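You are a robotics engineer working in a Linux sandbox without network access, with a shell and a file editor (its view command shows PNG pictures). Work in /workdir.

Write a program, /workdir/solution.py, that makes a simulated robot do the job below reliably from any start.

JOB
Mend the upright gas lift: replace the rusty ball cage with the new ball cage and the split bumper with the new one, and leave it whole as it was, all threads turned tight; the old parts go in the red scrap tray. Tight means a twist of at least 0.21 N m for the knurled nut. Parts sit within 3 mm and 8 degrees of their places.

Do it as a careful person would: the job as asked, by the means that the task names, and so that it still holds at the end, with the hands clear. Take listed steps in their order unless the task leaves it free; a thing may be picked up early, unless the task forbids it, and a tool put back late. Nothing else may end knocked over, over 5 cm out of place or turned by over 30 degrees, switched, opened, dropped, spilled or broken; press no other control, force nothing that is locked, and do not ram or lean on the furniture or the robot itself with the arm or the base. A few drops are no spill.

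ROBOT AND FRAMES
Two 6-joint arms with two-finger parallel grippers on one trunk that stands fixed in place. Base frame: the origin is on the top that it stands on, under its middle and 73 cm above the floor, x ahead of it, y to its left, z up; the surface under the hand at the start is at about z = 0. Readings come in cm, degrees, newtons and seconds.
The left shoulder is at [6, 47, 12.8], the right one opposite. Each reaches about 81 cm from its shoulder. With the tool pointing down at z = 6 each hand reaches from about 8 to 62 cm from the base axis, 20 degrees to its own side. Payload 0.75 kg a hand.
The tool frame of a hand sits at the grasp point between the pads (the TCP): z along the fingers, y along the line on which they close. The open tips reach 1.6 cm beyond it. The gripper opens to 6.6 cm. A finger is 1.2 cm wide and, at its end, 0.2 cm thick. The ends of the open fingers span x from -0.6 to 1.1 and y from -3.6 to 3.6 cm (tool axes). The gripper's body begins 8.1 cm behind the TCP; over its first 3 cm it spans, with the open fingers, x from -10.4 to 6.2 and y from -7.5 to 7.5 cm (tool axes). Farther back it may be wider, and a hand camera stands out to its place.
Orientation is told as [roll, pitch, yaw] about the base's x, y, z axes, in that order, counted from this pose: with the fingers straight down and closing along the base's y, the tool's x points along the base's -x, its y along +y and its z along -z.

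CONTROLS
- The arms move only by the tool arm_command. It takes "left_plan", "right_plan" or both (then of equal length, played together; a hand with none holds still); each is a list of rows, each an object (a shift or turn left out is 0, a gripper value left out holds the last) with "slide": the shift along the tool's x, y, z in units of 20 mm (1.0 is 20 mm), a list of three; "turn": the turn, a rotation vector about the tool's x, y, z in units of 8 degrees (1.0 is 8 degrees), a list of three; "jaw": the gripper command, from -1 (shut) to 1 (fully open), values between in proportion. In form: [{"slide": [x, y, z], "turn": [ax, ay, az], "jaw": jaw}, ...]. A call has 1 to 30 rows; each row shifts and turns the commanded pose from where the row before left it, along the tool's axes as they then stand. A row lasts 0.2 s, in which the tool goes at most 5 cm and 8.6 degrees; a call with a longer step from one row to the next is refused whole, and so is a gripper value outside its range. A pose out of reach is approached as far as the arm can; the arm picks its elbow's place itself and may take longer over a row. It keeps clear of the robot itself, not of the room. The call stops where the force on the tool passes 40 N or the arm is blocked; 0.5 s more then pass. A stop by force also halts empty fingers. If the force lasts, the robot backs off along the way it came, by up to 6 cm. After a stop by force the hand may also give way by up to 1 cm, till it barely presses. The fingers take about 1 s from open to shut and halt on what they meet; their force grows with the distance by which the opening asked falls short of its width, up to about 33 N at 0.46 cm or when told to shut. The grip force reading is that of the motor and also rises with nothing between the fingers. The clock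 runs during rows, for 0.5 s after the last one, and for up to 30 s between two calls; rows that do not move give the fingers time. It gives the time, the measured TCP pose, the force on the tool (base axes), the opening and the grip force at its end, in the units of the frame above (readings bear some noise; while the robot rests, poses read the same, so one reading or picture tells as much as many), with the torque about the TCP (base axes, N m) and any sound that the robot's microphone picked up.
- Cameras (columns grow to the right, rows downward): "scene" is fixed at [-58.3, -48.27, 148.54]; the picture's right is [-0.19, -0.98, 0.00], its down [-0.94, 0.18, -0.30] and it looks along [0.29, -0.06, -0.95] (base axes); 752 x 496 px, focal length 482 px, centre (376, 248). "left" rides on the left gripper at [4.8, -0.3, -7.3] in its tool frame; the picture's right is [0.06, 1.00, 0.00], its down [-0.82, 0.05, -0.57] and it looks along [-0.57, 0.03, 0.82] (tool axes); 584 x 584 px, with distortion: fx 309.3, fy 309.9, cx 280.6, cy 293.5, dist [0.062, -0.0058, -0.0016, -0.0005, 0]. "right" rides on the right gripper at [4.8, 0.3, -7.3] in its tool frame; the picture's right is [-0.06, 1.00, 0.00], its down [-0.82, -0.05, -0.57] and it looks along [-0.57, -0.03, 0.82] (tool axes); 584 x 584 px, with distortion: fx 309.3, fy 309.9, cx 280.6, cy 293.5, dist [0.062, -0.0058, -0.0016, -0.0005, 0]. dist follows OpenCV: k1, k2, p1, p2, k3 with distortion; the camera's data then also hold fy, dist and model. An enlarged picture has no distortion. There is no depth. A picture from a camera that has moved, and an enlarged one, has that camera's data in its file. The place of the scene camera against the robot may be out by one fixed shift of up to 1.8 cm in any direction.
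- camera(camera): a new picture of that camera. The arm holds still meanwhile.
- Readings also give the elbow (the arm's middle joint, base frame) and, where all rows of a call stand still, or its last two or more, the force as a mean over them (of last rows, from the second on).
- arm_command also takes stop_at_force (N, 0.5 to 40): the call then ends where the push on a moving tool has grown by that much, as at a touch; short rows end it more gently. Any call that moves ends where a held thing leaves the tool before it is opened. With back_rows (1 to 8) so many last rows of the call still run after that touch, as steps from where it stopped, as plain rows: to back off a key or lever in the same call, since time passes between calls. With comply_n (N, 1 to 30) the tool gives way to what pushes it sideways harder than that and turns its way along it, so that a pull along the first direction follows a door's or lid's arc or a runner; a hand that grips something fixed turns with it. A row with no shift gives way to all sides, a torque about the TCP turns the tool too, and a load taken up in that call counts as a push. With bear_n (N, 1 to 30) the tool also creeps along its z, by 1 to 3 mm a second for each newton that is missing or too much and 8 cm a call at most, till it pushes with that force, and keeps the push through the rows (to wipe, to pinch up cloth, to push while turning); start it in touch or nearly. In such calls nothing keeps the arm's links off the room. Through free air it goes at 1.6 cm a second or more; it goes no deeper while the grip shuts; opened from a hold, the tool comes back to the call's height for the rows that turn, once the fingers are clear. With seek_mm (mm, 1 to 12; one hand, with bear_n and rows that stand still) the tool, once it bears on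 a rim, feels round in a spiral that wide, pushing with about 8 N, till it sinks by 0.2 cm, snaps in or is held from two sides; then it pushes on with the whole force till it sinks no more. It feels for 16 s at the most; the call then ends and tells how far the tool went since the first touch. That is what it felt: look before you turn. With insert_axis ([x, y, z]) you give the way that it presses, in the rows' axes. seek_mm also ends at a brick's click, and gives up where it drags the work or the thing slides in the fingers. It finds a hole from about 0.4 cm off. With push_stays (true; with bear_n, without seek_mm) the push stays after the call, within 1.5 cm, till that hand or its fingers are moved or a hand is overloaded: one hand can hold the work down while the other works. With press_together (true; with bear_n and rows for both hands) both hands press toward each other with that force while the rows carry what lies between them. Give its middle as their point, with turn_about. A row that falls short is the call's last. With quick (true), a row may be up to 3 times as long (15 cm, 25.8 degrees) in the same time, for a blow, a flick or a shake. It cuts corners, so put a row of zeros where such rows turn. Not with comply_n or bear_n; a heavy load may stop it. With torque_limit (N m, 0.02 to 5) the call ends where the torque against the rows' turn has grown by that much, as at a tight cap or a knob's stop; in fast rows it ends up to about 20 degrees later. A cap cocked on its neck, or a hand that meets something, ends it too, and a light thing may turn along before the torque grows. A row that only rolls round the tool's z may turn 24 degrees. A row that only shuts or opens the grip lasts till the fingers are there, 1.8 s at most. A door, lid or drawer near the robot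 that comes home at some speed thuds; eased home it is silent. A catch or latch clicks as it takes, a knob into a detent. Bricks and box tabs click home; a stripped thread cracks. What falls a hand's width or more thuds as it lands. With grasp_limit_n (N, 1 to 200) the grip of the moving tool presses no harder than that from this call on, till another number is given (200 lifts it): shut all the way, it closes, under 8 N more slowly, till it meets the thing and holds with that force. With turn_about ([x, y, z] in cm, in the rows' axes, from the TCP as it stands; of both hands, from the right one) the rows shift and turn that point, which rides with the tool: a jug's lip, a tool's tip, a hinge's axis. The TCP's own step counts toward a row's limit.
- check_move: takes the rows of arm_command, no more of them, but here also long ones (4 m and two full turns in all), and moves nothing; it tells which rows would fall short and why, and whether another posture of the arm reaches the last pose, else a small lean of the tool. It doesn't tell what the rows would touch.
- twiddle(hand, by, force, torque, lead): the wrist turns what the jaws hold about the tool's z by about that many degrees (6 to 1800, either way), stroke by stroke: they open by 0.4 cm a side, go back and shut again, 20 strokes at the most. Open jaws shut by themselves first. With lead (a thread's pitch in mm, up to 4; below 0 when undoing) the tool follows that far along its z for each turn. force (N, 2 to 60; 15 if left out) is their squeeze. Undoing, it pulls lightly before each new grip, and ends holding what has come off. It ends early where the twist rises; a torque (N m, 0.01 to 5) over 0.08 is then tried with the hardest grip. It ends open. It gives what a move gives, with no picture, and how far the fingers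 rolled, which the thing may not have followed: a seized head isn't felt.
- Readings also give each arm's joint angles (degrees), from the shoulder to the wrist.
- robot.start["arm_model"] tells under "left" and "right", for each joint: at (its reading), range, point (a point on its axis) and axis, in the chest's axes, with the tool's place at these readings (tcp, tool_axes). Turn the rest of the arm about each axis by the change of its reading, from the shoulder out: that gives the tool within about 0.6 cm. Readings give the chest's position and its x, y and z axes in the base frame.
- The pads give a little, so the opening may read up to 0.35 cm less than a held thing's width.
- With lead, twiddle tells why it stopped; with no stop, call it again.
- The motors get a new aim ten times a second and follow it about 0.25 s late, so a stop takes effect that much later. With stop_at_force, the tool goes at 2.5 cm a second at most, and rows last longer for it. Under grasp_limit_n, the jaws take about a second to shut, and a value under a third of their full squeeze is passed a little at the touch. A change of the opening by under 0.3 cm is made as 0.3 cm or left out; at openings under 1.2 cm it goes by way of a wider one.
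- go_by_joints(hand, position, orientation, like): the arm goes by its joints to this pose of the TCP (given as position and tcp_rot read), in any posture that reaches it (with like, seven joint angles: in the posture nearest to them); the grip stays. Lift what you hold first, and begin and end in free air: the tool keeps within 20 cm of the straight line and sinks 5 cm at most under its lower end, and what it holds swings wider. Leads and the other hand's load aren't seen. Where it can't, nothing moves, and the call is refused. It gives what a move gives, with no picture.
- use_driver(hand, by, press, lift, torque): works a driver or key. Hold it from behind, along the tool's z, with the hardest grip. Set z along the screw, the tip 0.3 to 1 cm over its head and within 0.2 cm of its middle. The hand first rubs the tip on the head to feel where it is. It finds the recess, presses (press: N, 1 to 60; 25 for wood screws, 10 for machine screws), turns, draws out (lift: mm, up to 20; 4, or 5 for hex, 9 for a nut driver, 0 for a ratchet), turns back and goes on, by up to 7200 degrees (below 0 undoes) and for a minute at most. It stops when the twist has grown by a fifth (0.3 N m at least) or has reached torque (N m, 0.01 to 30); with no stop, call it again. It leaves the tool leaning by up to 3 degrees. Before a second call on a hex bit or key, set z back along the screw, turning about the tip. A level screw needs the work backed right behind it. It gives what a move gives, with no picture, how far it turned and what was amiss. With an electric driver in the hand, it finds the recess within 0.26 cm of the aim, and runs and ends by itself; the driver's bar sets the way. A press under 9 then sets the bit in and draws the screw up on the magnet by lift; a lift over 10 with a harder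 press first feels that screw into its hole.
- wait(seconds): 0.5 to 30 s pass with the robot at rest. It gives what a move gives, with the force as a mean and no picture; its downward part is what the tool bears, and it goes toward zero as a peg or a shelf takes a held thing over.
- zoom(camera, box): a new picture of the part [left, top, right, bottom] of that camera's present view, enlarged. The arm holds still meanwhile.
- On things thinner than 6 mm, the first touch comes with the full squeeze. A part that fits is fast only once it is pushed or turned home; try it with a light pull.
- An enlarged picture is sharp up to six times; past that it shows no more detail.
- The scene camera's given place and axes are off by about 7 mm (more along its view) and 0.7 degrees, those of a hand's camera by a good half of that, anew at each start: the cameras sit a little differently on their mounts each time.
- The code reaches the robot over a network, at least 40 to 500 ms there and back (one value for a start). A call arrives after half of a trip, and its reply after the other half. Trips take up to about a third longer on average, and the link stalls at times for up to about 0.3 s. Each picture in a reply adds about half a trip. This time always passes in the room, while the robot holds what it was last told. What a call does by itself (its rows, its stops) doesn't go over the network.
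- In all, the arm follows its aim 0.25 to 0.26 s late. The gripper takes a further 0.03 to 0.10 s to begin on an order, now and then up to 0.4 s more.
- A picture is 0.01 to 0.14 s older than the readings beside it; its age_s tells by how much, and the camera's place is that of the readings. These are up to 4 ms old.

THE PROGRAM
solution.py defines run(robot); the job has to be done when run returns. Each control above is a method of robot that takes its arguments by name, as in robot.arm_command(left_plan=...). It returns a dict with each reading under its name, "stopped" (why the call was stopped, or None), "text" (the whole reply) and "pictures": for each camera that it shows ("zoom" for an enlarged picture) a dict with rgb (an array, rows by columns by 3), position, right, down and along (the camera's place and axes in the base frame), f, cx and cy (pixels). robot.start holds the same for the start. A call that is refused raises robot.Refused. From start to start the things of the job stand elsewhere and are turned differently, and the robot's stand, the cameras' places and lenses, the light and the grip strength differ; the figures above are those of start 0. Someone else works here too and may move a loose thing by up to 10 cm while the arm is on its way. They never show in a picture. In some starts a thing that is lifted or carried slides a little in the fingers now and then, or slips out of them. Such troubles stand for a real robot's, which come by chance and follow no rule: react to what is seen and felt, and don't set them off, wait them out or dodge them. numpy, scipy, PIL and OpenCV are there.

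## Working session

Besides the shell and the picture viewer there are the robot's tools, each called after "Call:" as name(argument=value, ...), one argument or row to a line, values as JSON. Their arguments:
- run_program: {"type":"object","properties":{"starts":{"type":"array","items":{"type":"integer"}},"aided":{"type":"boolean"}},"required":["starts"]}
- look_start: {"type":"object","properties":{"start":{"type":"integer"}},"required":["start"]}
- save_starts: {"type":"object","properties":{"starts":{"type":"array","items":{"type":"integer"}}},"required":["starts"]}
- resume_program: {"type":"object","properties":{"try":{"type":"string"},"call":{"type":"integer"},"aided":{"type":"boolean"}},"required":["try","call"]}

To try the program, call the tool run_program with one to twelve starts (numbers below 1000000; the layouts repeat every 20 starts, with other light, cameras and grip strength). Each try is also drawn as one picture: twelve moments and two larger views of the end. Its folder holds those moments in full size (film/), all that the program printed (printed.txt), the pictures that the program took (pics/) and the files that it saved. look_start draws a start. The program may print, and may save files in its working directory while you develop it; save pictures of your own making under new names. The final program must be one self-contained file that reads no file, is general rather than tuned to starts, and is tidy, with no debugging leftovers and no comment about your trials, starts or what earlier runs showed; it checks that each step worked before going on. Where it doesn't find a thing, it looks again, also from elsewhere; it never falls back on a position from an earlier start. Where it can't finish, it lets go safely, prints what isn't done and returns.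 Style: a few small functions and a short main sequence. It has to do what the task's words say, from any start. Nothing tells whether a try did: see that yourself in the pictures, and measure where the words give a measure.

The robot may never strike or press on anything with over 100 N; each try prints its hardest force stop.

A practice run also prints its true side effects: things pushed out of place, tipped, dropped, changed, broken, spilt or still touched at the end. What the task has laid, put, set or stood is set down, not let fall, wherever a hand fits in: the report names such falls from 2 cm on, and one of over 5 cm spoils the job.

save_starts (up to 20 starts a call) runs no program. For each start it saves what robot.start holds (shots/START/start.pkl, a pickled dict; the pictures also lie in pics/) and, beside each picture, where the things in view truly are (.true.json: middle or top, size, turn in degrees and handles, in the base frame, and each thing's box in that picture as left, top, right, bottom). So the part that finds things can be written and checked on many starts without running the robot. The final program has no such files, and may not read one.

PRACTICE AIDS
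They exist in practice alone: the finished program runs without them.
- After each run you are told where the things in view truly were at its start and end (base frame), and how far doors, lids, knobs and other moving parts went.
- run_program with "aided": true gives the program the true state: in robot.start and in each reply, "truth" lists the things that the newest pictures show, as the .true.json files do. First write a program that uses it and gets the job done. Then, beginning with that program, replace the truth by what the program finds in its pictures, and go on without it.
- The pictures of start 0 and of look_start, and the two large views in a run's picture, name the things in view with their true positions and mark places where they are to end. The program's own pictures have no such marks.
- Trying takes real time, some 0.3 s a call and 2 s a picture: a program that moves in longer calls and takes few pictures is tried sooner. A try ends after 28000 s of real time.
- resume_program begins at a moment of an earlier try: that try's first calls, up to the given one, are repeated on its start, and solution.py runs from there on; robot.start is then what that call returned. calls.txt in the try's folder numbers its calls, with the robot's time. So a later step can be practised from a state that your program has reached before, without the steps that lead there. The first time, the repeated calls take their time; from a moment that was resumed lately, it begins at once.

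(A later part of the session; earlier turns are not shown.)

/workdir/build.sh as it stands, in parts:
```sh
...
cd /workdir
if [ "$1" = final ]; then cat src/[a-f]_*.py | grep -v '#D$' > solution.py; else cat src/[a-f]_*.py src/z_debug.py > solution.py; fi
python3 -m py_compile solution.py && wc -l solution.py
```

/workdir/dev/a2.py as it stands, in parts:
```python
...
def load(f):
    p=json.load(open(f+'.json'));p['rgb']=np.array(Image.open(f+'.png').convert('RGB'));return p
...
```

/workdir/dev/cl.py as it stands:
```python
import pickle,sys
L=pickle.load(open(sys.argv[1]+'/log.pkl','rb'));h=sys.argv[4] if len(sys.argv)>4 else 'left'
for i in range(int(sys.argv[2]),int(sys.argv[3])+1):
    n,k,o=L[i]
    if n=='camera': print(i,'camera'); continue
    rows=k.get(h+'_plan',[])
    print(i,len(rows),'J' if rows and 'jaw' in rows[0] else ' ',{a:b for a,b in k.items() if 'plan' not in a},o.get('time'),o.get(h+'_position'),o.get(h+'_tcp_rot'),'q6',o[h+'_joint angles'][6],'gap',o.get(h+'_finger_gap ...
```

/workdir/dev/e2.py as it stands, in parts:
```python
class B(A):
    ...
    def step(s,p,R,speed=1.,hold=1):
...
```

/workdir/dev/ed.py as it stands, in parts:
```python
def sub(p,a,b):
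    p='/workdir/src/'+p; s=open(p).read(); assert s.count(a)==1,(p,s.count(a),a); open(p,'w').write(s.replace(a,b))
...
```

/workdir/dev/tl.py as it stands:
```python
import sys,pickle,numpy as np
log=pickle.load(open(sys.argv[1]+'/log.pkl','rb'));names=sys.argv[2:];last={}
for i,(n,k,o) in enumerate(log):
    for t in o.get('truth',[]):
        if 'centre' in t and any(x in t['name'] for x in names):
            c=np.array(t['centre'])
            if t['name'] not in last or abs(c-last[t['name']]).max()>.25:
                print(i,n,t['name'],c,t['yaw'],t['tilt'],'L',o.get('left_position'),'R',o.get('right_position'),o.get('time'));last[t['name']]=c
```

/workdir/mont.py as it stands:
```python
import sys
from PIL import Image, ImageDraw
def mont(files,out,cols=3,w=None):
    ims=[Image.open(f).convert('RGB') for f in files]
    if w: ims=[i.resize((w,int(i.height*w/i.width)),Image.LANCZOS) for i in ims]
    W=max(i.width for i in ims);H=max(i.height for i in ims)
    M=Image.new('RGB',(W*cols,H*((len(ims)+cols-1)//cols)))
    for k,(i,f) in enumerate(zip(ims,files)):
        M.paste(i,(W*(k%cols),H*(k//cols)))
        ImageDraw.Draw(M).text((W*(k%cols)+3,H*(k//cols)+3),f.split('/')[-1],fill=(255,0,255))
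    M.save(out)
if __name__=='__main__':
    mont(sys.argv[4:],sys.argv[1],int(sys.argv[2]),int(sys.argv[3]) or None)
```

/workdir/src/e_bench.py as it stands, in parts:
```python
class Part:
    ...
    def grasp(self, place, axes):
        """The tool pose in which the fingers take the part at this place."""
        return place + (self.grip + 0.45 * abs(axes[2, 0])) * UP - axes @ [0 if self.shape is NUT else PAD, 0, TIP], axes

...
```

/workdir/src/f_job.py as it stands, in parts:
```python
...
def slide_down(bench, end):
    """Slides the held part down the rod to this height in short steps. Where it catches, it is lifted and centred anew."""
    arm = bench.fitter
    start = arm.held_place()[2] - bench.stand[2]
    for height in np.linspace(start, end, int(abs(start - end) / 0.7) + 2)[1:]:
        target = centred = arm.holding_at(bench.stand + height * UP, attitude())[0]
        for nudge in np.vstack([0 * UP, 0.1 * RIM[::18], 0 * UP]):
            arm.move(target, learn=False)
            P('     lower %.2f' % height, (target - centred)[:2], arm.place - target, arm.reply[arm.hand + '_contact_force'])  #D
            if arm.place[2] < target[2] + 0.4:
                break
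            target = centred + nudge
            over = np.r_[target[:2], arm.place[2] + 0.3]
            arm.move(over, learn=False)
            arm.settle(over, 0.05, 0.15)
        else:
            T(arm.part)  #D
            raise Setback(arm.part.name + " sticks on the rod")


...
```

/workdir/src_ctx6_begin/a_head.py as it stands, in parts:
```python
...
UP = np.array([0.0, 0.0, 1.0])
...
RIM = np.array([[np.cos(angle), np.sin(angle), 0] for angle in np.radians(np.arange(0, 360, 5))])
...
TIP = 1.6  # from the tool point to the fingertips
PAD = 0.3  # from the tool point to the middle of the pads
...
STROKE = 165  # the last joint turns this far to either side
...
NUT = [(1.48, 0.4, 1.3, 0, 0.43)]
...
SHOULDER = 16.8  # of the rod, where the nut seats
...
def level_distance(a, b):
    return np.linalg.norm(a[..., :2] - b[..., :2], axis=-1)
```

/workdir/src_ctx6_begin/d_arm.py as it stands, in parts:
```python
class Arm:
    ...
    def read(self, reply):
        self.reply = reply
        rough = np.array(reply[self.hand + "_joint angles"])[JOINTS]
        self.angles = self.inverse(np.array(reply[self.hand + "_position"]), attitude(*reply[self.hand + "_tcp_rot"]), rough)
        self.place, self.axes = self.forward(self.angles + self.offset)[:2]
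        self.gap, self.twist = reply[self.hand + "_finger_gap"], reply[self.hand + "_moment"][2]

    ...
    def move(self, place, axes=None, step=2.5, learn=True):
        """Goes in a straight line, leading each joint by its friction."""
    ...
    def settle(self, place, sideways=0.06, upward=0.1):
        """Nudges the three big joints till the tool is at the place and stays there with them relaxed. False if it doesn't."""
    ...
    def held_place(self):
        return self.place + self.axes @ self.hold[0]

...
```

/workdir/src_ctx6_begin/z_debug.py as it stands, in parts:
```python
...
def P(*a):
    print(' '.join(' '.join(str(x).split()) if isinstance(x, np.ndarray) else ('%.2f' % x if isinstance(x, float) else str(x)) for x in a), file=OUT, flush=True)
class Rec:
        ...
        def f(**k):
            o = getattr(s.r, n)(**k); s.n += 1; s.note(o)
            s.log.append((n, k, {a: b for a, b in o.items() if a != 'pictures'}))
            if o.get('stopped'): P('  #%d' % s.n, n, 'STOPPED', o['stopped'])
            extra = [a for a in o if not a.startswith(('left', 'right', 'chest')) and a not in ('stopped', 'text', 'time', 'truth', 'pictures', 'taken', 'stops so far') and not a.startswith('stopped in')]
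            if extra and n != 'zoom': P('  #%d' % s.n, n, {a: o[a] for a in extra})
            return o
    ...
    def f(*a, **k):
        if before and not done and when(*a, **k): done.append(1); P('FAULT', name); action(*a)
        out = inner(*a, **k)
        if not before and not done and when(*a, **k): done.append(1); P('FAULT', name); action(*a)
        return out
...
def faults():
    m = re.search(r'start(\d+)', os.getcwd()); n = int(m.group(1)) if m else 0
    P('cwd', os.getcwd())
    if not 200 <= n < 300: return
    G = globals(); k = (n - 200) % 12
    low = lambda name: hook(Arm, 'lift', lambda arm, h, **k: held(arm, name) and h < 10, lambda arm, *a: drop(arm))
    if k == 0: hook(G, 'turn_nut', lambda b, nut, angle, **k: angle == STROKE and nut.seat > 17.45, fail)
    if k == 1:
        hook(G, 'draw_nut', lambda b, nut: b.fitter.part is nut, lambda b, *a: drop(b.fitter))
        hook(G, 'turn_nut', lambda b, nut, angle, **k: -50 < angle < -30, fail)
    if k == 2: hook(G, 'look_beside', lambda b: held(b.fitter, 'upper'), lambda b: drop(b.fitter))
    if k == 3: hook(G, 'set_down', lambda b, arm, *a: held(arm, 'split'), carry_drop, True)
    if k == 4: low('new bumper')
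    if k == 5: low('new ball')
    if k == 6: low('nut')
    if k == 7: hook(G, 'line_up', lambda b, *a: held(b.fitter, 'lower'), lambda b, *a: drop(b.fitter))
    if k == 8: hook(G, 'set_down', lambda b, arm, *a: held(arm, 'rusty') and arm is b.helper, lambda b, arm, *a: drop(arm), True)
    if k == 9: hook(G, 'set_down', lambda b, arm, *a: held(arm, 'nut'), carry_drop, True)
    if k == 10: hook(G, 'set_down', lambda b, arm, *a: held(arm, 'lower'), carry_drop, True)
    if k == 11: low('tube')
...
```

```bash
cd /workdir && python3 dev/cl.py runs/029_start205 488 495 | cut -c1-220; python3 dev/cl.py runs/029_start205 625 631 | cut -c1-260; python3 - <<'E'
import pickle
L=pickle.load(open('runs/029_start205/log.pkl','rb'))
for i in (491,492): print(L[i][1], [(t['name'],t['centre'],t['tilt']) for t in L[i][2].get('truth',[]) if 'centre' in t and ('cage' in t['name'] or 'washer' in t['name'])])
print(L[492][2]['text'][:900])
print(L[629][1])
E
```

```text
488 2   {} 637.1 [30.51, 13.61, 19.51] [-0.6, -0.5, 1.2] q6 54.9 gap 2.42 F [3.5, -4.3, 2.4] M [0.1, 0.05, -0.04] [([32.3, 27.0, 1.9], -53.0), ([30.5, 14.1, 10.3], -90.0)] 
489 2   {} 638.1 [30.46, 13.67, 18.77] [-0.6, -0.5, 1.2] q6 54.9 gap 2.42 F [3.4, -4.3, 2.2] M [0.09, 0.05, 0.0] [([32.3, 27.0, 1.9], -53.0), ([30.5, 14.1, 10.3], -90.0)] 
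490 camera
491 2   {} 639.2 [30.47, 13.64, 18.09] [-0.5, -0.3, 1.2] q6 54.9 gap 2.42 F [-2.3, 1.8, 1.7] M [-0.04, -0.14, 0.02] [([32.3, 27.0, 1.9], -53.0), ([30.5, 14.1, 10.3], -90.0)] 
492 2   {} 640.5 [30.44, 13.63, 17.77] [-0.8, -0.4, 1.1] q6 54.7 gap 2.42 F [-1.7, 1.6, -1.0] M [0.02, -0.08, -0.06] [([32.3, 27.0, 1.9], -53.0), ([30.5, 14.1, 10.3], -90.0)] stopped in row 2 (left hand): the force on th
493 9   {} 642.9 [30.38, 13.61, 22.54] [-1.1, -0.4, 1.8] q6 55.5 gap 2.42 F [-0.5, 1.4, -4.3] M [-0.05, -0.12, -0.1] [([32.3, 27.0, 1.9], -53.0), ([30.5, 14.1, 10.3], -90.0)] 
494 3   {} 644.1 [30.67, 18.13, 22.36] [-0.9, -0.5, 1.6] q6 50.9 gap 2.42 F [6.7, -7.7, 2.3] M [0.05, 0.11, 0.07] [([32.3, 27.0, 1.9], -53.0), ([30.5, 14.1, 10.3], -90.0)] 
495 camera
625 2   {} 779.2 [32.24, 26.73, 2.89] [-0.2, -0.7, 0.5] q6 38.4 gap 4.36 F [-1.7, 0.5, -1.7] M [0.08, 0.01, 0.05] [([32.3, 27.0, 1.9], -53.0), ([30.5, 14.1, 10.3], -90.0)] 
626 1 J {'grasp_limit_n': 200} 780.4 [32.25, 26.69, 2.94] [-0.2, -0.6, 0.5] q6 38.4 gap 2.86 F [-3.2, 2.5, -1.1] M [-0.11, -0.03, 0.05] [([32.3, 27.0, 1.9], -53.0), ([30.5, 14.1, 10.3], -90.0)] 
627 8   {} 782.5 [32.34, 26.66, 7.52] [-0.6, -1.3, 0.9] q6 38.9 gap 2.86 F [0.2, -1.0, -5.3] M [0.02, -0.12, -0.11] [([32.4, 27.0, 6.4], -53.0), ([30.5, 14.1, 10.3], -90.0)] 
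628 camera
629 10   {} 784.8 [32.41, 26.63, 17.72] [-0.9, -1.7, 1.0] q6 38.9 gap 0.0 F [3.8, -3.9, 0.8] M [0.0, 0.03, 0.0] [([35.2, 30.0, 1.9], -21.0), ([30.5, 14.1, 10.3], -90.0)] stopped in row 5 (left hand): the held thing left 
630 1 J {'grasp_limit_n': 200} 786.2 [32.35, 26.71, 17.71] [-0.6, -1.5, 1.0] q6 38.9 gap 4.0 F [-0.1, 0.3, -0.7] M [-0.11, 0.02, -0.08] [([35.2, 30.0, 1.9], -21.0), ([30.5, 14.1, 10.3], -90.0)] 
631 6   {} 787.9 [32.28, 26.76, 19.89] [-0.2, -1.1, 1.0] q6 38.9 gap 4.0 F [-0.7, -0.2, -4.7] M [-0.08, -0.1, 0.0] [([35.2, 30.0, 1.9], -21.0), ([30.5, 14.1, 10.3], -90.0)] 
{'left_plan': [{'slide': [-0.014473749257572556, -0.014514367727837728, 0.5105015171284287], 'turn': [-0.05935152245759855, 0.04163965465257286, -0.000476208313981732]}, {'slide': [0.0, 0.0, 0.0], 'turn': [0.0, 0.0, 0.0]}]} [('bearing washer', [30.5, 14.1, 15.8], 0), ('new ball cage', [30.5, 14.1, 16.9], 1), ('bearing washer', [32.7, 32.4, 1.5], 0), ('rusty ball cage', [38.1, -2.6, 2.0], 0)]
{'left_plan': [{'slide': [0.01502273561355421, 0.022310330896148617, 0.06521772736596816], 'turn': [0.05943515334780918, -0.04146128399105702, -0.04943685491979453]}, {'slide': [0.0, 0.0, 0.0], 'turn': [0.0, 0.0, 0.0]}]} [('bearing washer', [30.5, 14.1, 15.8], 0), ('new ball cage', [30.4, 14.0, 16.6], 2), ('bearing washer', [32.7, 32.4, 1.5], 0), ('rusty ball cage', [38.1, -2.6, 2.0], 0)]
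time: 640.5
left_position: [30.44, 13.63, 17.77]
left_tcp_rot: [-0.8, -0.4, 1.1]
left_contact_force: [-1.7, 1.6, -1.0]
left_moment: [0.02, -0.08, -0.06]
left_finger_gap: 2.42
left_grip_force: 32.6
left_joint angles: [53.7, 10.3, 0.0, 86.3, 0.2, 82.4, 54.7]
left_elbow: [12.69, 37.9, 41.19]
right_position: [21.67, -35.37, 26.77]
right_tcp_rot: [-2.7, 0.3, -2.4]
right_contact_force: [-0.1, -2.5, -0.5]
right_moment: [0.03, 0.07, 0.06]
right_finger_gap: 3.92
right_grip_force: 0.0
right_joint angles: [38.5, -29.1, 0.0, 109.9, -1.9, 101.3, 40.5]
right_elbow: [-1.41, -52.91, 41.9]
left joints allow a turn about the tool's z of: [230.0, -120.0]
chest position: [0.02, -0.01, 12.8]
chest axes: [[1.0, 0.0, 0.0], [0.0, 1.0, 0.0], [0.0, 0.0, 1.0]]
stops so far: 1, the hardest at 40 N
stopped in row 2 (left hand): the force on the tool passed its limit at 40 N (the readings are from after the stop); th
{'left_plan': [{'slide': [-0.035944160717554685, -0.021271975134809565, -1.1072802509095931], 'turn': [0.015573502326389438, 0.003304236855762421, 0.033522307812103413]}, {'slide': [-0.022946679011971793, 0.0006892081669875576, -1.087918206929993], 'turn': [-0.0036531887412566987, 5.1458699116242776e-05, -0.006041885301047014]}, {'slide': [-0.022195239235216227, 0.0010297073107650473, -1.0865464762892851], 'turn': [-0.0033178587191071028, 0.0003235472506849055, -0.006180262177009939]}, {'slide': [-0.021480280625127406, 0.0012500501175560274, -1.0851638174321083], 'turn': [-0.002979956306179195, 0.0005978472786186369, -0.006286183806252659]}, {'slide': [-0.020782870100231908, 0.0013703379760651897, -1.0837319691004546], 'turn': [-0.0026420677831647085, 0.0008722991613316827, -0.006366126316570371]}, {'slide': [-0.020101696763492403, 0.0013960236175003058, -1.082402383651481], 'turn': [-0.0023050943387591953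, 0.001146219565978249, -0.00642784604478152]}, {'slide': [-0.00976998507869773, 0.0007208418402395541, -0.5407295764465484], 'turn': [-0.001026210734800177, 0.0006759009097057949, -0.003233255182770626]}, {'slide': [-0.006723623155534553, 0.0005002225799861409, -0.3782755595329902], 'turn': [-0.0006680746983153094, 0.0005140533015246647, -0.002269973867096962]}, {'slide': [-0.002850562852959685, 0.00021403328613725392, -0.1620658605310174], 'turn': [-0.0002736080342093075, 0.000230658688760195, -0.0009745219519082872]}, {'slide': [0.0, 0.0, 0.0], 'turn': [0.0, 0.0, 0.0]}]}
```

```bash
cd /workdir && python3 - <<'E'
import pickle,glob
for d in sorted(glob.glob('runs/*/log.pkl')):
    try: L=pickle.load(open(d,'rb'))
    except Exception as e: continue
    if len(L)<300: continue
    ev=[(i,o.get('heard')) for i,(n,k,o) in enumerate(L) if o.get('heard')]
    left=[i for i,(n,k,o) in enumerate(L) if 'left the tool' in (o.get('stopped') or '')]
    print(d,len(L),ev[:6],left)
E
head -3 runs/023_start100/calls.txt | cut -c1-300; grep -c "" runs/023_start1*/calls.txt
```

```text
runs/014_start8/log.pkl 318 [] [75]
runs/015_start0/log.pkl 451 [] [83]
runs/015_start8/log.pkl 392 [] [70]
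runs/016_start0/log.pkl 502 [] [79]
runs/016_start12/log.pkl 434 [] []
runs/016_start8/log.pkl 312 [] []
runs/017_start0/log.pkl 465 [(444, 'thud')] [85]
runs/017_start12/log.pkl 562 [] []
runs/017_start4/log.pkl 687 [] [70, 81]
runs/017_start8/log.pkl 625 [] [82]
runs/018_start0/log.pkl 659 [] [81]
runs/018_start12/log.pkl 563 [] []
runs/018_start4/log.pkl 578 [] [72, 83]
runs/018_start8/log.pkl 576 [] [77]
runs/019_start1/log.pkl 471 [] [77]
runs/019_start10/log.pkl 658 [] [76]
runs/019_start2/log.pkl 570 [] [75]
runs/019_start3/log.pkl 556 [] []
runs/019_start5/log.pkl 420 [] [77, 112]
runs/019_start6/log.pkl 559 [] [75]
runs/019_start7/log.pkl 584 [] []
runs/019_start9/log.pkl 568 [] [79]
runs/020_start1/log.pkl 575 [] [74]
runs/020_start11/log.pkl 693 [] [77]
runs/020_start13/log.pkl 625 [] [80, 91]
runs/020_start14/log.pkl 570 [] [75]
runs/020_start15/log.pkl 649 [] [79]
runs/020_start16/log.pkl 703 [] [594, 607, 664]
runs/020_start17/log.pkl 601 [] [78]
runs/020_start18/log.pkl 668 [] [76]
runs/020_start19/log.pkl 596 [] [69, 80]
runs/020_start5/log.pkl 595 [] [75]
runs/022_start16/log.pkl 620 [] []
runs/022_start17/log.pkl 671 [] [82]
runs/022_start20/log.pkl 730 [] [90]
runs/022_start21/log.pkl 630 [] [83]
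runs/022_start22/log.pkl 641 [] [83]
runs/022_start23/log.pkl 648 [] [85]
runs/022_start24/log.pkl 644 [] [83]
runs/022_start25/log.pkl 612 [] [81]
runs/022_start26/log.pkl 630 [] [98]
runs/022_start27/log.pkl 665 [] [85]
runs/022_start28/log.pkl 634 [] [80]
runs/022_start29/log.pkl 640 [] [84]
runs/024_start108/log.pkl 624 [] [85]
runs/029_start200/log.pkl 773 [] []
runs/029_start201/log.pkl 722 [] [98, 146]
runs/029_start202/log.pkl 706 [(153, 'thud')] []
runs/029_start203/log.pkl 666 [(233, 'thud')] []
runs/029_start204/log.pkl 517 [] [97]
runs/029_start205/log.pkl 704 [(629, 'thud')] [106, 629]
runs/029_start206/log.pkl 347 [] []
runs/029_start207/log.pkl 742 [] []
runs/029_start208/log.pkl 418 [(215, 'thud')] [100]
runs/029_start209/log.pkl 753 [(117, 'thud')] [101]
runs/029_start210/log.pkl 781 [(269, 'thud')] [103]
runs/029_start211/log.pkl 834 [] [96]
1 0.1 s camera
2 3.3 s arm_command
3 5.2 s arm_command
runs/023_start100/calls.txt:701
runs/023_start101/calls.txt:618
runs/023_start102/calls.txt:623
runs/023_start103/calls.txt:660
runs/023_start104/calls.txt:628
runs/023_start105/calls.txt:629
runs/023_start106/calls.txt:611
runs/023_start107/calls.txt:611
runs/023_start108/calls.txt:133
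runs/023_start109/calls.txt:666
runs/023_start110/calls.txt:685
runs/023_start111/calls.txt:645
```

```bash
cd /workdir && cat > /tmp/e3.py <<'E'
exec(open('/workdir/dev/ed.py').read())
sub('e_bench.py','[0 if self.shape is NUT else PAD, 0, TIP]','[PAD / 2 if self.shape is NUT else PAD, 0, TIP]')
sub('f_job.py','''            arm.move(target, learn=False)
            P(''','''            arm.move(target, step=0.3, learn=False)
            P(''')
E
python3 /tmp/e3.py; ./build.sh; ls runs/029_start211; ls runs/029_start211/film; grep -n "SETBACK\|FAULT\|STOPPED" runs/029_start211/out.txt | cut -c1-160 | head -20
```

```text
1319 solution.py
calls.txt
dbg
film
film.png
log.pkl
out.txt
pics
printed.txt
solution.py
00_0s.png
01_35s.png
02_85s.png
03_123s.png
04_177s.png
05_280s.png
06_385s.png
07_587s.png
08_686s.png
09_803s.png
10_996s.png
11_1148s.png
67:  #96 arm_command STOPPED stopped in row 8 (left hand): the held thing left the tool; the commanded pose is now the measured one
175:SETBACK #317 the new bumper is not where it was
316:SETBACK #589 the upper washer sticks on the rod
321:SETBACK #592 the upper washer has slid in the fingers
357:SETBACK #643 the outer tube is not where it was
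359:SETBACK #680 the outer tube cannot be found
361:SETBACK #718 the outer tube cannot be found
363:SETBACK #755 the outer tube cannot be found
365:SETBACK #793 the outer tube cannot be found
367:SETBACK #830 the outer tube cannot be found
```

```bash
cd /workdir && python3 mont.py m.png 2 752 runs/029_start211/film/05_280s.png runs/029_start211/film/06_385s.png runs/029_start211/film/09_803s.png runs/029_start211/film/10_996s.png; python3 dev/tl.py runs/029_start211 "outer tube" "new bumper" | cut -c1-160 | awk 'NR%1==0' | tail -60
```

```text
0 start new bumper [ 26.5 -11.    2.9] -90.0 0 L [32.03, 14.95, 26.79] R [33.56, -10.54, 26.79] 0.0
0 start outer tube [30.5  9.  12.6] -90.0 0 L [32.03, 14.95, 26.79] R [33.56, -10.54, 26.79] 0.0
132 arm_command outer tube [30.6  9.  25.9] -92.0 0 L [31.41, 9.43, 29.39] R [21.62, -33.9, 27.11] 190.8
134 arm_command outer tube [30.7 14.6 26. ] -92.0 0 L [31.51, 15.07, 29.5] R [21.62, -33.9, 27.11] 192.8
136 arm_command outer tube [23.2 38.  26.3] -91.0 1 L [23.88, 38.5, 29.75] R [21.62, -33.9, 27.11] 196.3
137 arm_command outer tube [23.5 37.6 10.9] -91.0 1 L [24.07, 38.19, 14.41] R [21.62, -33.9, 27.11] 198.9
139 arm_command outer tube [23.3 37.5  7.4] -91.0 1 L [23.96, 38.09, 10.84] R [21.62, -33.9, 27.11] 200.9
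140 arm_command outer tube [23.4 37.6  6.6] -91.0 0 L [23.95, 38.15, 10.1] R [21.62, -33.9, 27.11] 202.7
304 arm_command new bumper [ 26.7 -11.1   7.3] -88.0 0 L [21.73, 34.97, 27.35] R [26.89, -11.23, 8.65] 442.9
306 arm_command new bumper [22.3 -6.9  7.4] -68.0 1 L [21.73, 34.97, 27.35] R [22.5, -7.05, 8.69] 445.1
307 arm_command new bumper [22.1 -6.9  6.5] -68.0 0 L [21.73, 34.97, 27.35] R [22.31, -6.99, 7.81] 446.1
309 arm_command new bumper [22.3 -6.9  2.8] -68.0 1 L [21.73, 34.97, 27.35] R [22.56, -6.99, 4.13] 448.0
310 arm_command new bumper [22.4 -6.9  2.1] -68.0 0 L [21.73, 34.97, 27.35] R [22.59, -7.03, 3.43] 449.8
316 arm_command new bumper [21.5  0.8  2.1] -17.0 0 L [23.34, -6.26, 8.4] R [21.46, -33.84, 27.07] 466.9
331 arm_command new bumper [21.4  1.   6.3] 4.0 1 L [22.33, 1.42, 7.48] R [21.46, -33.84, 27.07] 487.9
333 arm_command new bumper [21.5  1.1 21.8] 3.0 0 L [22.42, 1.47, 23.03] R [21.46, -33.84, 27.07] 490.6
334 arm_command new bumper [30.6 13.6 21.8] 24.0 0 L [31.41, 14.05, 23.01] R [21.46, -33.84, 27.07] 493.3
336 arm_command new bumper [30.3  9.1 21.1] 24.0 0 L [31.03, 9.57, 22.29] R [21.46, -33.84, 27.07] 495.6
338 arm_command new bumper [30.5  9.  20.5] 23.0 0 L [31.28, 9.49, 21.73] R [21.46, -33.84, 27.07] 496.8
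343 arm_command new bumper [30.5  9.  20.1] 24.0 1 L [31.32, 9.49, 21.27] R [21.46, -33.84, 27.06] 501.0
344 arm_command new bumper [30.5  9.1 19.5] 24.0 1 L [31.27, 9.55, 20.7] R [21.46, -33.84, 27.06] 501.9
346 arm_command new bumper [30.5  9.1 18.6] 24.0 1 L [31.26, 9.57, 19.82] R [21.46, -33.84, 27.06] 503.1
347 arm_command new bumper [30.5  9.  18.1] 24.0 1 L [31.31, 9.55, 19.33] R [21.46, -33.84, 27.06] 504.1
349 arm_command new bumper [30.5  9.1 17.7] 24.0 1 L [31.27, 9.57, 18.86] R [21.46, -33.84, 27.06] 505.2
350 arm_command new bumper [30.5  9.  17.1] 24.0 1 L [31.31, 9.52, 18.25] R [21.46, -33.84, 27.06] 506.2
351 arm_command new bumper [30.5  9.1 16.6] 24.0 1 L [31.27, 9.58, 17.81] R [21.46, -33.84, 27.06] 507.2
352 arm_command new bumper [30.5  9.1 15.6] 23.0 1 L [31.24, 9.62, 16.77] R [21.46, -33.84, 27.06] 508.2
353 arm_command new bumper [30.5  9.1 15.3] 23.0 1 L [31.3, 9.55, 16.52] R [21.46, -33.84, 27.06] 509.2
354 arm_command new bumper [30.5  9.  14.6] 24.0 0 L [31.32, 9.52, 15.82] R [21.46, -33.84, 27.06] 510.2
540 arm_command outer tube [13.7 35.5  4.5] 97.0 73 L [31.52, 9.47, 19.19] R [21.45, -33.85, 27.05] 702.9
541 arm_command outer tube [12.9 31.3  2.4] -81.0 90 L [31.52, 9.47, 19.19] R [21.45, -33.85, 27.05] 703.9
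```

View /workdir/m.png

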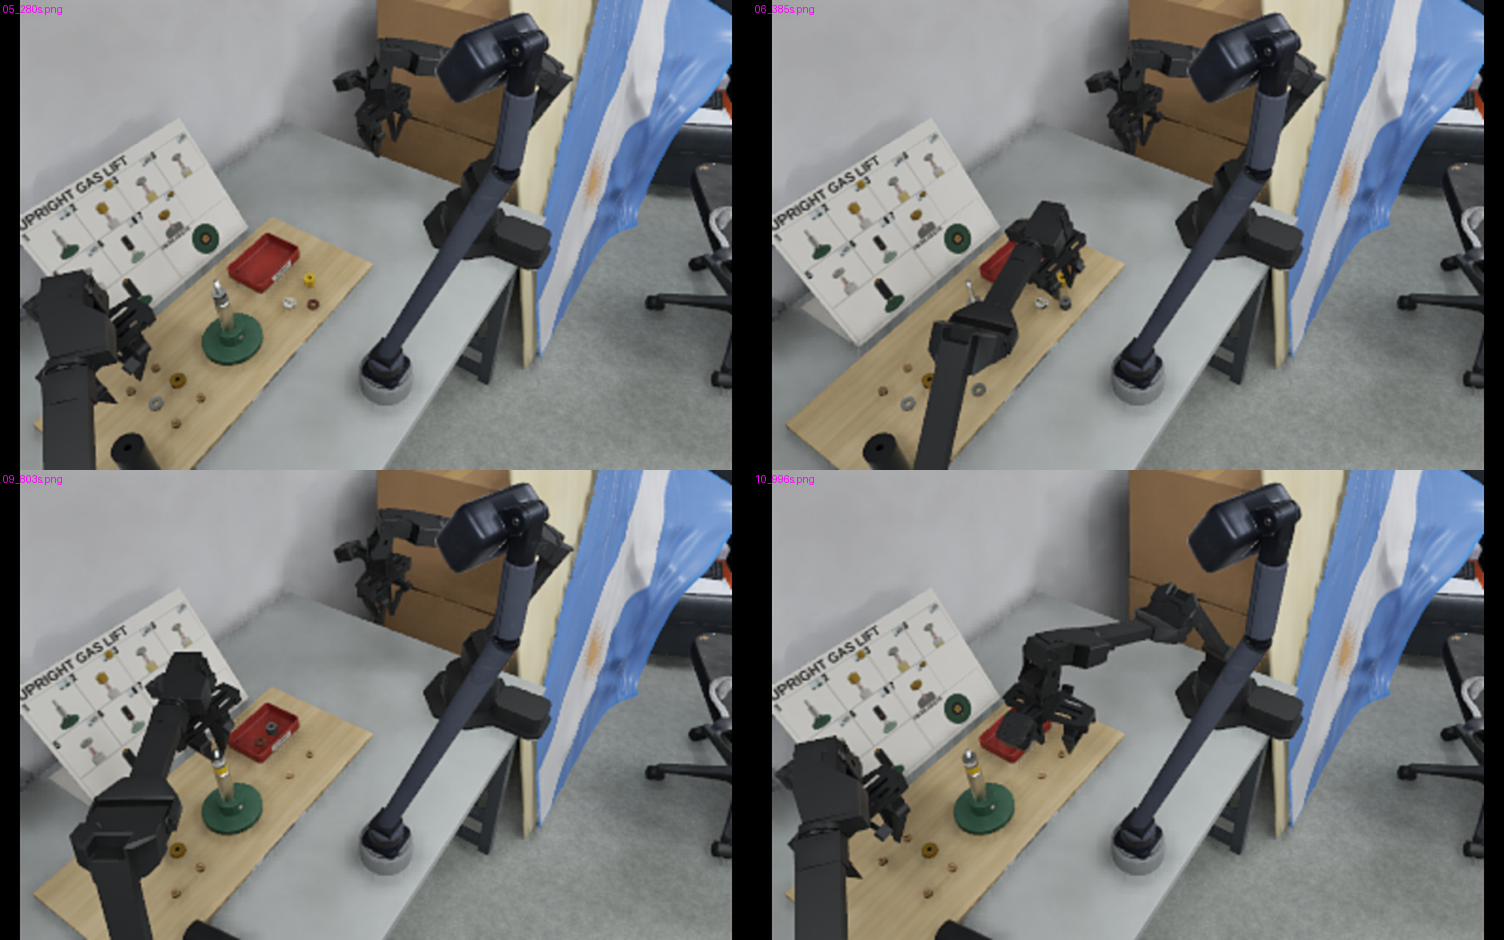

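```bash
cd /workdir && python3 - <<'E'
import pickle
L=pickle.load(open('runs/029_start211/log.pkl','rb'))
for i in range(533,544):
    n,k,o=L[i]
    print(i,n,o.get('time'),o.get('left_position'),o.get('left_contact_force'),o.get('left_elbow'),o.get('left_finger_gap'))
    print('     ',[(t['name'][:6],t['centre'],t['yaw'],t['tilt']) for t in o.get('truth',[]) if 'centre' in t and any(w in t['name'] for w in('tube','nut','board','stand','tray','washer'))])
E
sed -n '283,316p' runs/029_start211/out.txt | cut -c1-170
```

```text
533 arm_command 695.9 [31.42, 9.44, 18.98] [-6.5, 5.2, -5.4] [14.9, 33.69, 38.92] 2.32
      [('bearin', [30.6, 9.0, 15.8], -90.0, 0), ('bearin', [30.6, 9.0, 17.7], -22.0, 12), ('outer ', [23.4, 37.6, 6.6], -91.0, 0), ('knurle', [32.5, 21.8, 1.9], -52.0, 0), ('piston', [30.5, 9.0, 10.3], -90.0, 0), ('repair', [33.5, 9.0, 1.4], -90.0, 0), ('red sc', [38.5, -10.0, 2.7], -90.0, 0)]
534 arm_command 696.9 [31.46, 9.45, 19.07] [-6.7, 5.4, -5.5] [14.9, 33.69, 38.92] 2.32
      [('bearin', [30.6, 9.0, 15.8], -90.0, 0), ('bearin', [30.6, 9.0, 17.8], -22.0, 12), ('outer ', [23.4, 37.6, 6.6], -91.0, 0), ('knurle', [32.5, 21.8, 1.9], -52.0, 0), ('piston', [30.5, 9.0, 10.3], -90.0, 0), ('repair', [33.5, 9.0, 1.4], -90.0, 0), ('red sc', [38.5, -10.0, 2.7], -90.0, 0)]
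535 arm_command 697.9 [31.46, 9.45, 19.07] [-6.6, 5.2, -4.9] [14.9, 33.69, 38.92] 2.32
      [('bearin', [30.6, 9.0, 15.8], -90.0, 0), ('bearin', [30.6, 9.0, 17.8], -22.0, 12), ('outer ', [23.4, 37.6, 6.6], -91.0, 0), ('knurle', [32.5, 21.8, 1.9], -52.0, 0), ('piston', [30.5, 9.0, 10.3], -90.0, 0), ('repair', [33.5, 9.0, 1.4], -90.0, 0), ('red sc', [38.5, -10.0, 2.7], -90.0, 0)]
536 arm_command 698.9 [31.48, 9.46, 19.18] [-7.2, 6.2, -5.6] [14.92, 33.59, 38.8] 2.32
      [('bearin', [30.6, 9.0, 15.8], -90.0, 0), ('bearin', [30.6, 9.0, 17.9], -22.0, 12), ('outer ', [23.4, 37.6, 6.6], -91.0, 0), ('knurle', [32.5, 21.8, 1.9], -52.0, 0), ('piston', [30.5, 9.0, 10.3], -90.0, 0), ('repair', [33.5, 9.0, 1.4], -90.0, 0), ('red sc', [38.5, -10.0, 2.7], -90.0, 0)]
537 arm_command 699.9 [31.49, 9.47, 19.19] [-5.2, 2.9, 1.5] [14.89, 33.69, 38.89] 2.32
      [('bearin', [30.6, 9.0, 15.8], -90.0, 0), ('bearin', [30.6, 9.0, 17.9], -22.0, 12), ('outer ', [23.4, 37.6, 6.6], -91.0, 0), ('knurle', [32.5, 21.8, 1.9], -52.0, 0), ('piston', [30.5, 9.0, 10.3], -90.0, 0), ('repair', [33.5, 9.0, 1.4], -90.0, 0), ('red sc', [38.5, -10.0, 2.7], -90.0, 0)]
538 arm_command 700.9 [31.49, 9.47, 19.19] [-5.5, 2.1, 0.9] [14.89, 33.69, 38.89] 2.32
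      [('bearin', [30.6, 9.0, 15.8], -90.0, 0), ('bearin', [30.6, 9.0, 17.9], -22.0, 12), ('outer ', [23.4, 37.6, 6.6], -91.0, 0), ('knurle', [32.5, 21.8, 1.9], -52.0, 0), ('piston', [30.5, 9.0, 10.3], -90.0, 0), ('repair', [33.5, 9.0, 1.4], -90.0, 0), ('red sc', [38.5, -10.0, 2.7], -90.0, 0)]
539 arm_command 701.9 [31.49, 9.47, 19.19] [-4.4, -0.2, 3.5] [14.89, 33.69, 38.89] 2.32
      [('bearin', [30.6, 9.0, 15.8], -90.0, 0), ('bearin', [30.6, 9.0, 17.9], -22.0, 12), ('outer ', [23.4, 37.6, 6.6], -91.0, 0), ('knurle', [32.5, 21.8, 1.9], -52.0, 0), ('piston', [30.5, 9.0, 10.3], -90.0, 0), ('repair', [33.5, 9.0, 1.4], -90.0, 0), ('red sc', [38.5, -10.0, 2.7], -90.0, 0)]
540 arm_command 702.9 [31.52, 9.47, 19.19] [-4.3, 0.1, 2.6] [14.89, 33.69, 38.89] 2.32
      [('bearin', [30.6, 9.0, 15.8], -90.0, 0), ('bearin', [30.7, 9.0, 17.9], -22.0, 12), ('outer ', [13.7, 35.5, 4.5], 97.0, 73), ('knurle', [32.5, 21.8, 1.9], -52.0, 0), ('piston', [30.6, 9.0, 10.3], -90.0, 0), ('repair', [33.5, 9.0, 1.4], -90.0, 0), ('red sc', [38.5, -10.0, 2.7], -90.0, 0)]
541 arm_command 703.9 [31.52, 9.47, 19.19] [-4.8, 1.4, 2.5] [14.9, 33.7, 38.82] 2.32
      [('bearin', [30.6, 9.0, 15.8], -90.0, 0), ('bearin', [30.7, 9.0, 17.9], -22.0, 12), ('outer ', [12.9, 31.3, 2.4], -81.0, 90), ('knurle', [32.5, 21.8, 1.9], -52.0, 0), ('piston', [30.6, 9.0, 10.3], -90.0, 0), ('repair', [33.6, 9.0, 1.4], -90.0, 0), ('red sc', [38.5, -10.0, 2.7], -90.0, 0)]
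542 arm_command 704.9 [31.52, 9.46, 19.13] [-10.0, 7.8, -1.3] [15.0, 33.71, 38.8] 2.32
      [('bearin', [30.6, 9.0, 15.8], -90.0, 0), ('bearin', [30.7, 9.0, 17.9], -22.0, 12), ('outer ', [12.9, 31.3, 2.4], -81.0, 90), ('knurle', [32.5, 21.8, 1.9], -52.0, 0), ('piston', [30.6, 9.0, 10.3], -90.0, 0), ('repair', [33.6, 9.0, 1.4], -90.0, 0), ('red sc', [38.5, -10.0, 2.7], -90.0, 0)]
543 arm_command 705.8 [31.53, 9.46, 19.09] [-2.4, -4.4, 1.6] [15.0, 33.6, 38.79] 2.32
      [('bearin', [30.6, 9.0, 15.8], -90.0, 0), ('bearin', [30.7, 9.0, 17.8], -22.0, 12), ('outer ', [12.9, 31.3, 2.4], -81.0, 90), ('knurle', [32.5, 21.8, 1.9], -52.0, 0), ('piston', [30.6, 9.0, 10.3], -90.0, 0), ('repair', [33.6, 9.0, 1.4], -90.0, 0), ('red sc', [38.5, -10.0, 2.7], -90.0, 0)]
      truth [([32.6, 27.2, 1.5], -50.0, 0)] stand [([30.5, 9.0, 10.3], -90.0, 0)]
      off [ 0.05 -0.04 0.01]
   held the upper washer [0.32 0.01 1.69] lean [ 0.32 -0.47] 1.00 1 0
   held the upper washer [0.32 0.01 1.69] lean [ 0.33 -0.47] 0.97 1 0
   stand [30.83 8.69 1.05] 0.75
   held the upper washer [0.32 0.01 1.69] lean [ 0.21 -0.47] 0.96 1 0
   stand [30.82 8.68 1.08] 0.84
   held the upper washer [0.32 0.01 1.69] lean [ 0.18 -0.47] 0.96 1 0
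   stand [30.79 8.67 1.1 ] 0.78
lined up 1 #489 t653 l [31.18 8.67 21.17] [-0.6 -0.3 0.2] gap 2.44 F [1.1, -1.0, -0.4] Mz -0.04
      truth [([30.5, 9.0, 15.8], -90.0, 0), ([30.6, 9.0, 19.8], -10.0, 1)] stand [([30.5, 9.0, 10.3], -90.0, 0)]
     lower 17.94 [0. 0.] [ 0.02 -0.14 0.19] [1.0, -1.6, 4.2]
     lower 17.50 [0. 0.] [ 0.01 -0.14 0.37] [2.6, -4.2, 4.1]
   held the upper washer [0.32 0.01 1.69] lean [ 0.28 -0.47] 0.95 1 0
      truth [([30.5, 9.0, 15.8], -90.0, 0), ([30.5, 8.8, 19.3], -10.0, 1)] stand [([30.5, 9.0, 10.3], -90.0, 0)]
     lower 17.27 [0. 0.] [ 0.01 -0.16 0.14] [-0.2, -1.0, 4.3]
     lower 16.69 [0. 0.] [ 0.06 -0.15 0.17] [5.9, -8.6, 7.9]
     lower 16.10 [0. 0.] [ 0.06 -0.13 0.76] [4.3, -7.6, 10.6]
     lower 16.10 [0. 0.] [ 0.01 -0.04 0.64] [4.3, -5.7, 11.3]
     lower 16.10 [0.1 0. ] [-0.01 -0.03 0.07] [0.0, -0.6, 4.9]
   held the upper washer [0.38 0.01 1.75] lean [-8.9 -0.47] 0.58 1 0
   held the upper washer [0.61 0.02 1.55] lean [-0.81 -0.48] 0.61 9 0
      truth [([30.5, 9.0, 15.8], -90.0, 0), ([30.5, 9.0, 17.6], -20.0, 13)] stand [([30.5, 9.0, 10.3], -90.0, 0)]
     lower 15.75 [0. 0.] [-0.18 -0.03 0.51] [-0.7, 0.1, 9.4]
   unsettled [ 0.05 0.06 -0.06]
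     lower 15.75 [0. 0.] [-0.16 -0.02 0.47] [5.4, -9.0, 6.6]
   unsettled [0.1 0.06 0.02]
     lower 15.75 [0.1 0. ] [-0.19 -0.03 0.47] [6.0, -8.7, 5.8]
     lower 15.75 [0. 0.1] [-0.1 -0.05 0.46] [4.4, -9.1, 9.8]
   unsettled [-0.01 0.06 0.02]
     lower 15.75 [-0.1 0. ] [-0. -0.02 0.43] [5.3, -10.6, 5.9]
     lower 15.75 [ 0. -0.1] [-0.09 0.06 0.42] [5.0, -8.1, 7.7]
      truth [([30.6, 9.0, 15.8], -90.0, 0), ([30.6, 9.0, 17.7], -22.0, 11)] stand [([30.6, 9.0, 10.3], -90.0, 0)]
SETBACK #589 the upper washer sticks on the rod
```

```bash
cd /workdir && cat > dev/low.py <<'E'
import re,sys,glob,numpy as np
num=lambda s:[float(x) for x in re.findall(r'-?\d+\.?\d*',s)]
A=[];pairs=[]
for r in sys.argv[1:]:
  for d in sorted(glob.glob('runs/%s_*'%r)):
    L=open(d+'/out.txt').read().split('\n'); c=[];step='';prev=None
    for l in L:
        if l.startswith('STEP'): step=l[5:]
        if l.startswith('lined'): prev=None
        if l.startswith('     lower'):
            v=num(l); A.append(v[:6])
            if prev and v[5]<.4 and prev[5]<.4 and v[0]>16.8: pairs.append(prev[3:5]+v[3:5])
            prev=v
            if v[5]>=0.4: c.append('%s@%.1f(%.2f,%.2f,%.2f F%.0f)'%(step.split()[-2][:3]+step.split()[-1][:4],v[0],v[3],v[4],v[5],v[8]))
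    print(d,len(c),' '.join(c[:7]),[l for l in L if 'sticks' in l or 'go home' in l])
A=np.array(A);print(len(A),np.percentile(np.hypot(A[:,3],A[:,4]),[50,75,90,97]))
P=np.array(pairs);print(len(P),np.corrcoef(P.T).round(2),P.std(0),P.mean(0))
E
python3 dev/low.py 022 024 029
```

```text
runs/022_start16 0  []
runs/022_start17 5 outtube@14.5(-0.02,0.14,0.88 F10) outtube@14.5(0.00,0.11,0.89 F9) outtube@6.0(0.01,-0.00,0.42 F10) outtube@6.0(0.02,-0.03,0.47 F8) outtube@6.0(-0.05,-0.01,0.45 F5) []
runs/022_start20 0  []
runs/022_start21 0  []
runs/022_start22 1 outtube@6.0(0.05,0.04,0.42 F7) []
runs/022_start23 0  []
runs/022_start24 1 outtube@15.6(-0.14,0.23,0.47 F7) []
runs/022_start25 0  []
runs/022_start26 1 uppwash@16.1(-0.02,-0.09,0.40 F4) []
runs/022_start27 0  []
runs/022_start28 1 balcage@16.1(0.00,0.02,0.60 F10) []
runs/022_start29 3 newbump@16.1(0.05,-0.02,0.47 F4) balcage@17.5(0.06,-0.15,0.43 F4) balcage@16.1(0.11,-0.10,0.71 F14) []
runs/024_start108 0  []
runs/029_start200 5 outtube@11.9(0.10,0.02,0.40 F6) outtube@6.0(0.01,-0.01,0.53 F5) outtube@6.0(-0.03,0.00,0.45 F4) outtube@6.0(-0.03,0.03,0.50 F2) outtube@6.0(0.03,-0.06,0.45 F2) []
runs/029_start201 1 knunut@17.5(0.15,-0.02,0.68 F12) []
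runs/029_start202 2 uppwash@16.1(0.15,-0.10,0.71 F11) outtube@6.0(0.08,0.09,0.41 F11) []
runs/029_start203 2 newbump@13.2(0.01,-0.06,0.41 F4) outtube@15.6(0.06,-0.03,0.47 F6) []
runs/029_start204 0  []
runs/029_start205 1 outtube@14.5(0.17,0.22,0.91 F12) []
runs/029_start206 0  []
runs/029_start207 6 lowwash@17.5(0.03,-0.08,0.77 F16) lowwash@17.5(0.02,-0.03,0.77 F8) lowwash@17.5(0.04,-0.07,0.77 F11) lowwash@17.5(0.06,-0.05,0.76 F13) lowwash@17.5(0.05,-0.09,0.77 F12) lowwash@17.5(0.02,-0.03,0.76 F12) ['SETBACK #478 the lower washer sticks on the rod']
runs/029_start208 0  []
runs/029_start209 3 outtube@6.0(0.04,0.00,0.46 F10) outtube@6.0(0.03,-0.03,0.43 F10) outtube@6.0(-0.04,0.00,0.40 F2) []
runs/029_start210 2 outtube@15.2(0.00,-0.08,0.78 F10) outtube@13.9(0.08,0.03,0.73 F8) []
runs/029_start211 12 newbump@12.6(-0.16,-0.01,0.40 F10) lowwash@16.1(0.00,-0.13,0.83 F15) lowwash@16.1(0.04,-0.07,0.74 F11) lowwash@16.1(0.01,-0.04,0.80 F12) uppwash@16.1(0.06,-0.13,0.76 F11) uppwash@16.1(0.01,-0.04,0.64 F11) uppwash@15.8(-0.18,-0.03,0.51 F9) ['SETBACK #589 the upper washer sticks on the rod']
1158 [0.06708204 0.1        0.14035669 0.18008049]
180 [[ 1.   -0.2   0.67 -0.19]
 [-0.2   1.   -0.3   0.75]
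 [ 0.67 -0.3   1.   -0.27]
 [-0.19  0.75 -0.27  1.  ]] [0.05644171 0.06645513 0.0595426  0.07051871] [ 0.01433333 -0.01677778  0.01588889 -0.01266667]
```

```bash
cd /workdir && cat > /tmp/e4.py <<'E'
exec(open('/workdir/dev/ed.py').read())
sub('f_job.py','''        for nudge in np.vstack([0 * UP, 0.1 * RIM[::18], 0 * UP]):
''','''        if arm.held_place()[2] - bench.stand[2] > SHOULDER and level_distance(arm.place, target) > 0.08:
            arm.settle(np.r_[target[:2], arm.place[2]], 0.05, 0.15)
        for nudge in np.vstack([0 * UP, 0.1 * RIM[::18], 0 * UP]):
''')
sub('z_debug.py',"angle == STROKE and nut.seat > 17.45","angle == STROKE and nut.seat > 17.42")
E
python3 /tmp/e4.py; ./build.sh; sed -n '/^def slide_down/,/^def thread_on/p' src/f_job.py
```

```text
1321 solution.py
def slide_down(bench, end):
    """Slides the held part down the rod to this height in short steps. Where it catches, it is lifted and centred anew."""
    arm = bench.fitter
    start = arm.held_place()[2] - bench.stand[2]
    for height in np.linspace(start, end, int(abs(start - end) / 0.7) + 2)[1:]:
        target = centred = arm.holding_at(bench.stand + height * UP, attitude())[0]
        if arm.held_place()[2] - bench.stand[2] > SHOULDER and level_distance(arm.place, target) > 0.08:
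            arm.settle(np.r_[target[:2], arm.place[2]], 0.05, 0.15)
        for nudge in np.vstack([0 * UP, 0.1 * RIM[::18], 0 * UP]):
            arm.move(target, step=0.3, learn=False)
            P('     lower %.2f' % height, (target - centred)[:2], arm.place - target, arm.reply[arm.hand + '_contact_force'])  #D
            if arm.place[2] < target[2] + 0.4:
                break
            target = centred + nudge
            over = np.r_[target[:2], arm.place[2] + 0.3]
            arm.move(over, learn=False)
            arm.settle(over, 0.05, 0.15)
        else:
            T(arm.part)  #D
            raise Setback(arm.part.name + " sticks on the rod")


def thread_on(bench, seat, below=0):
```

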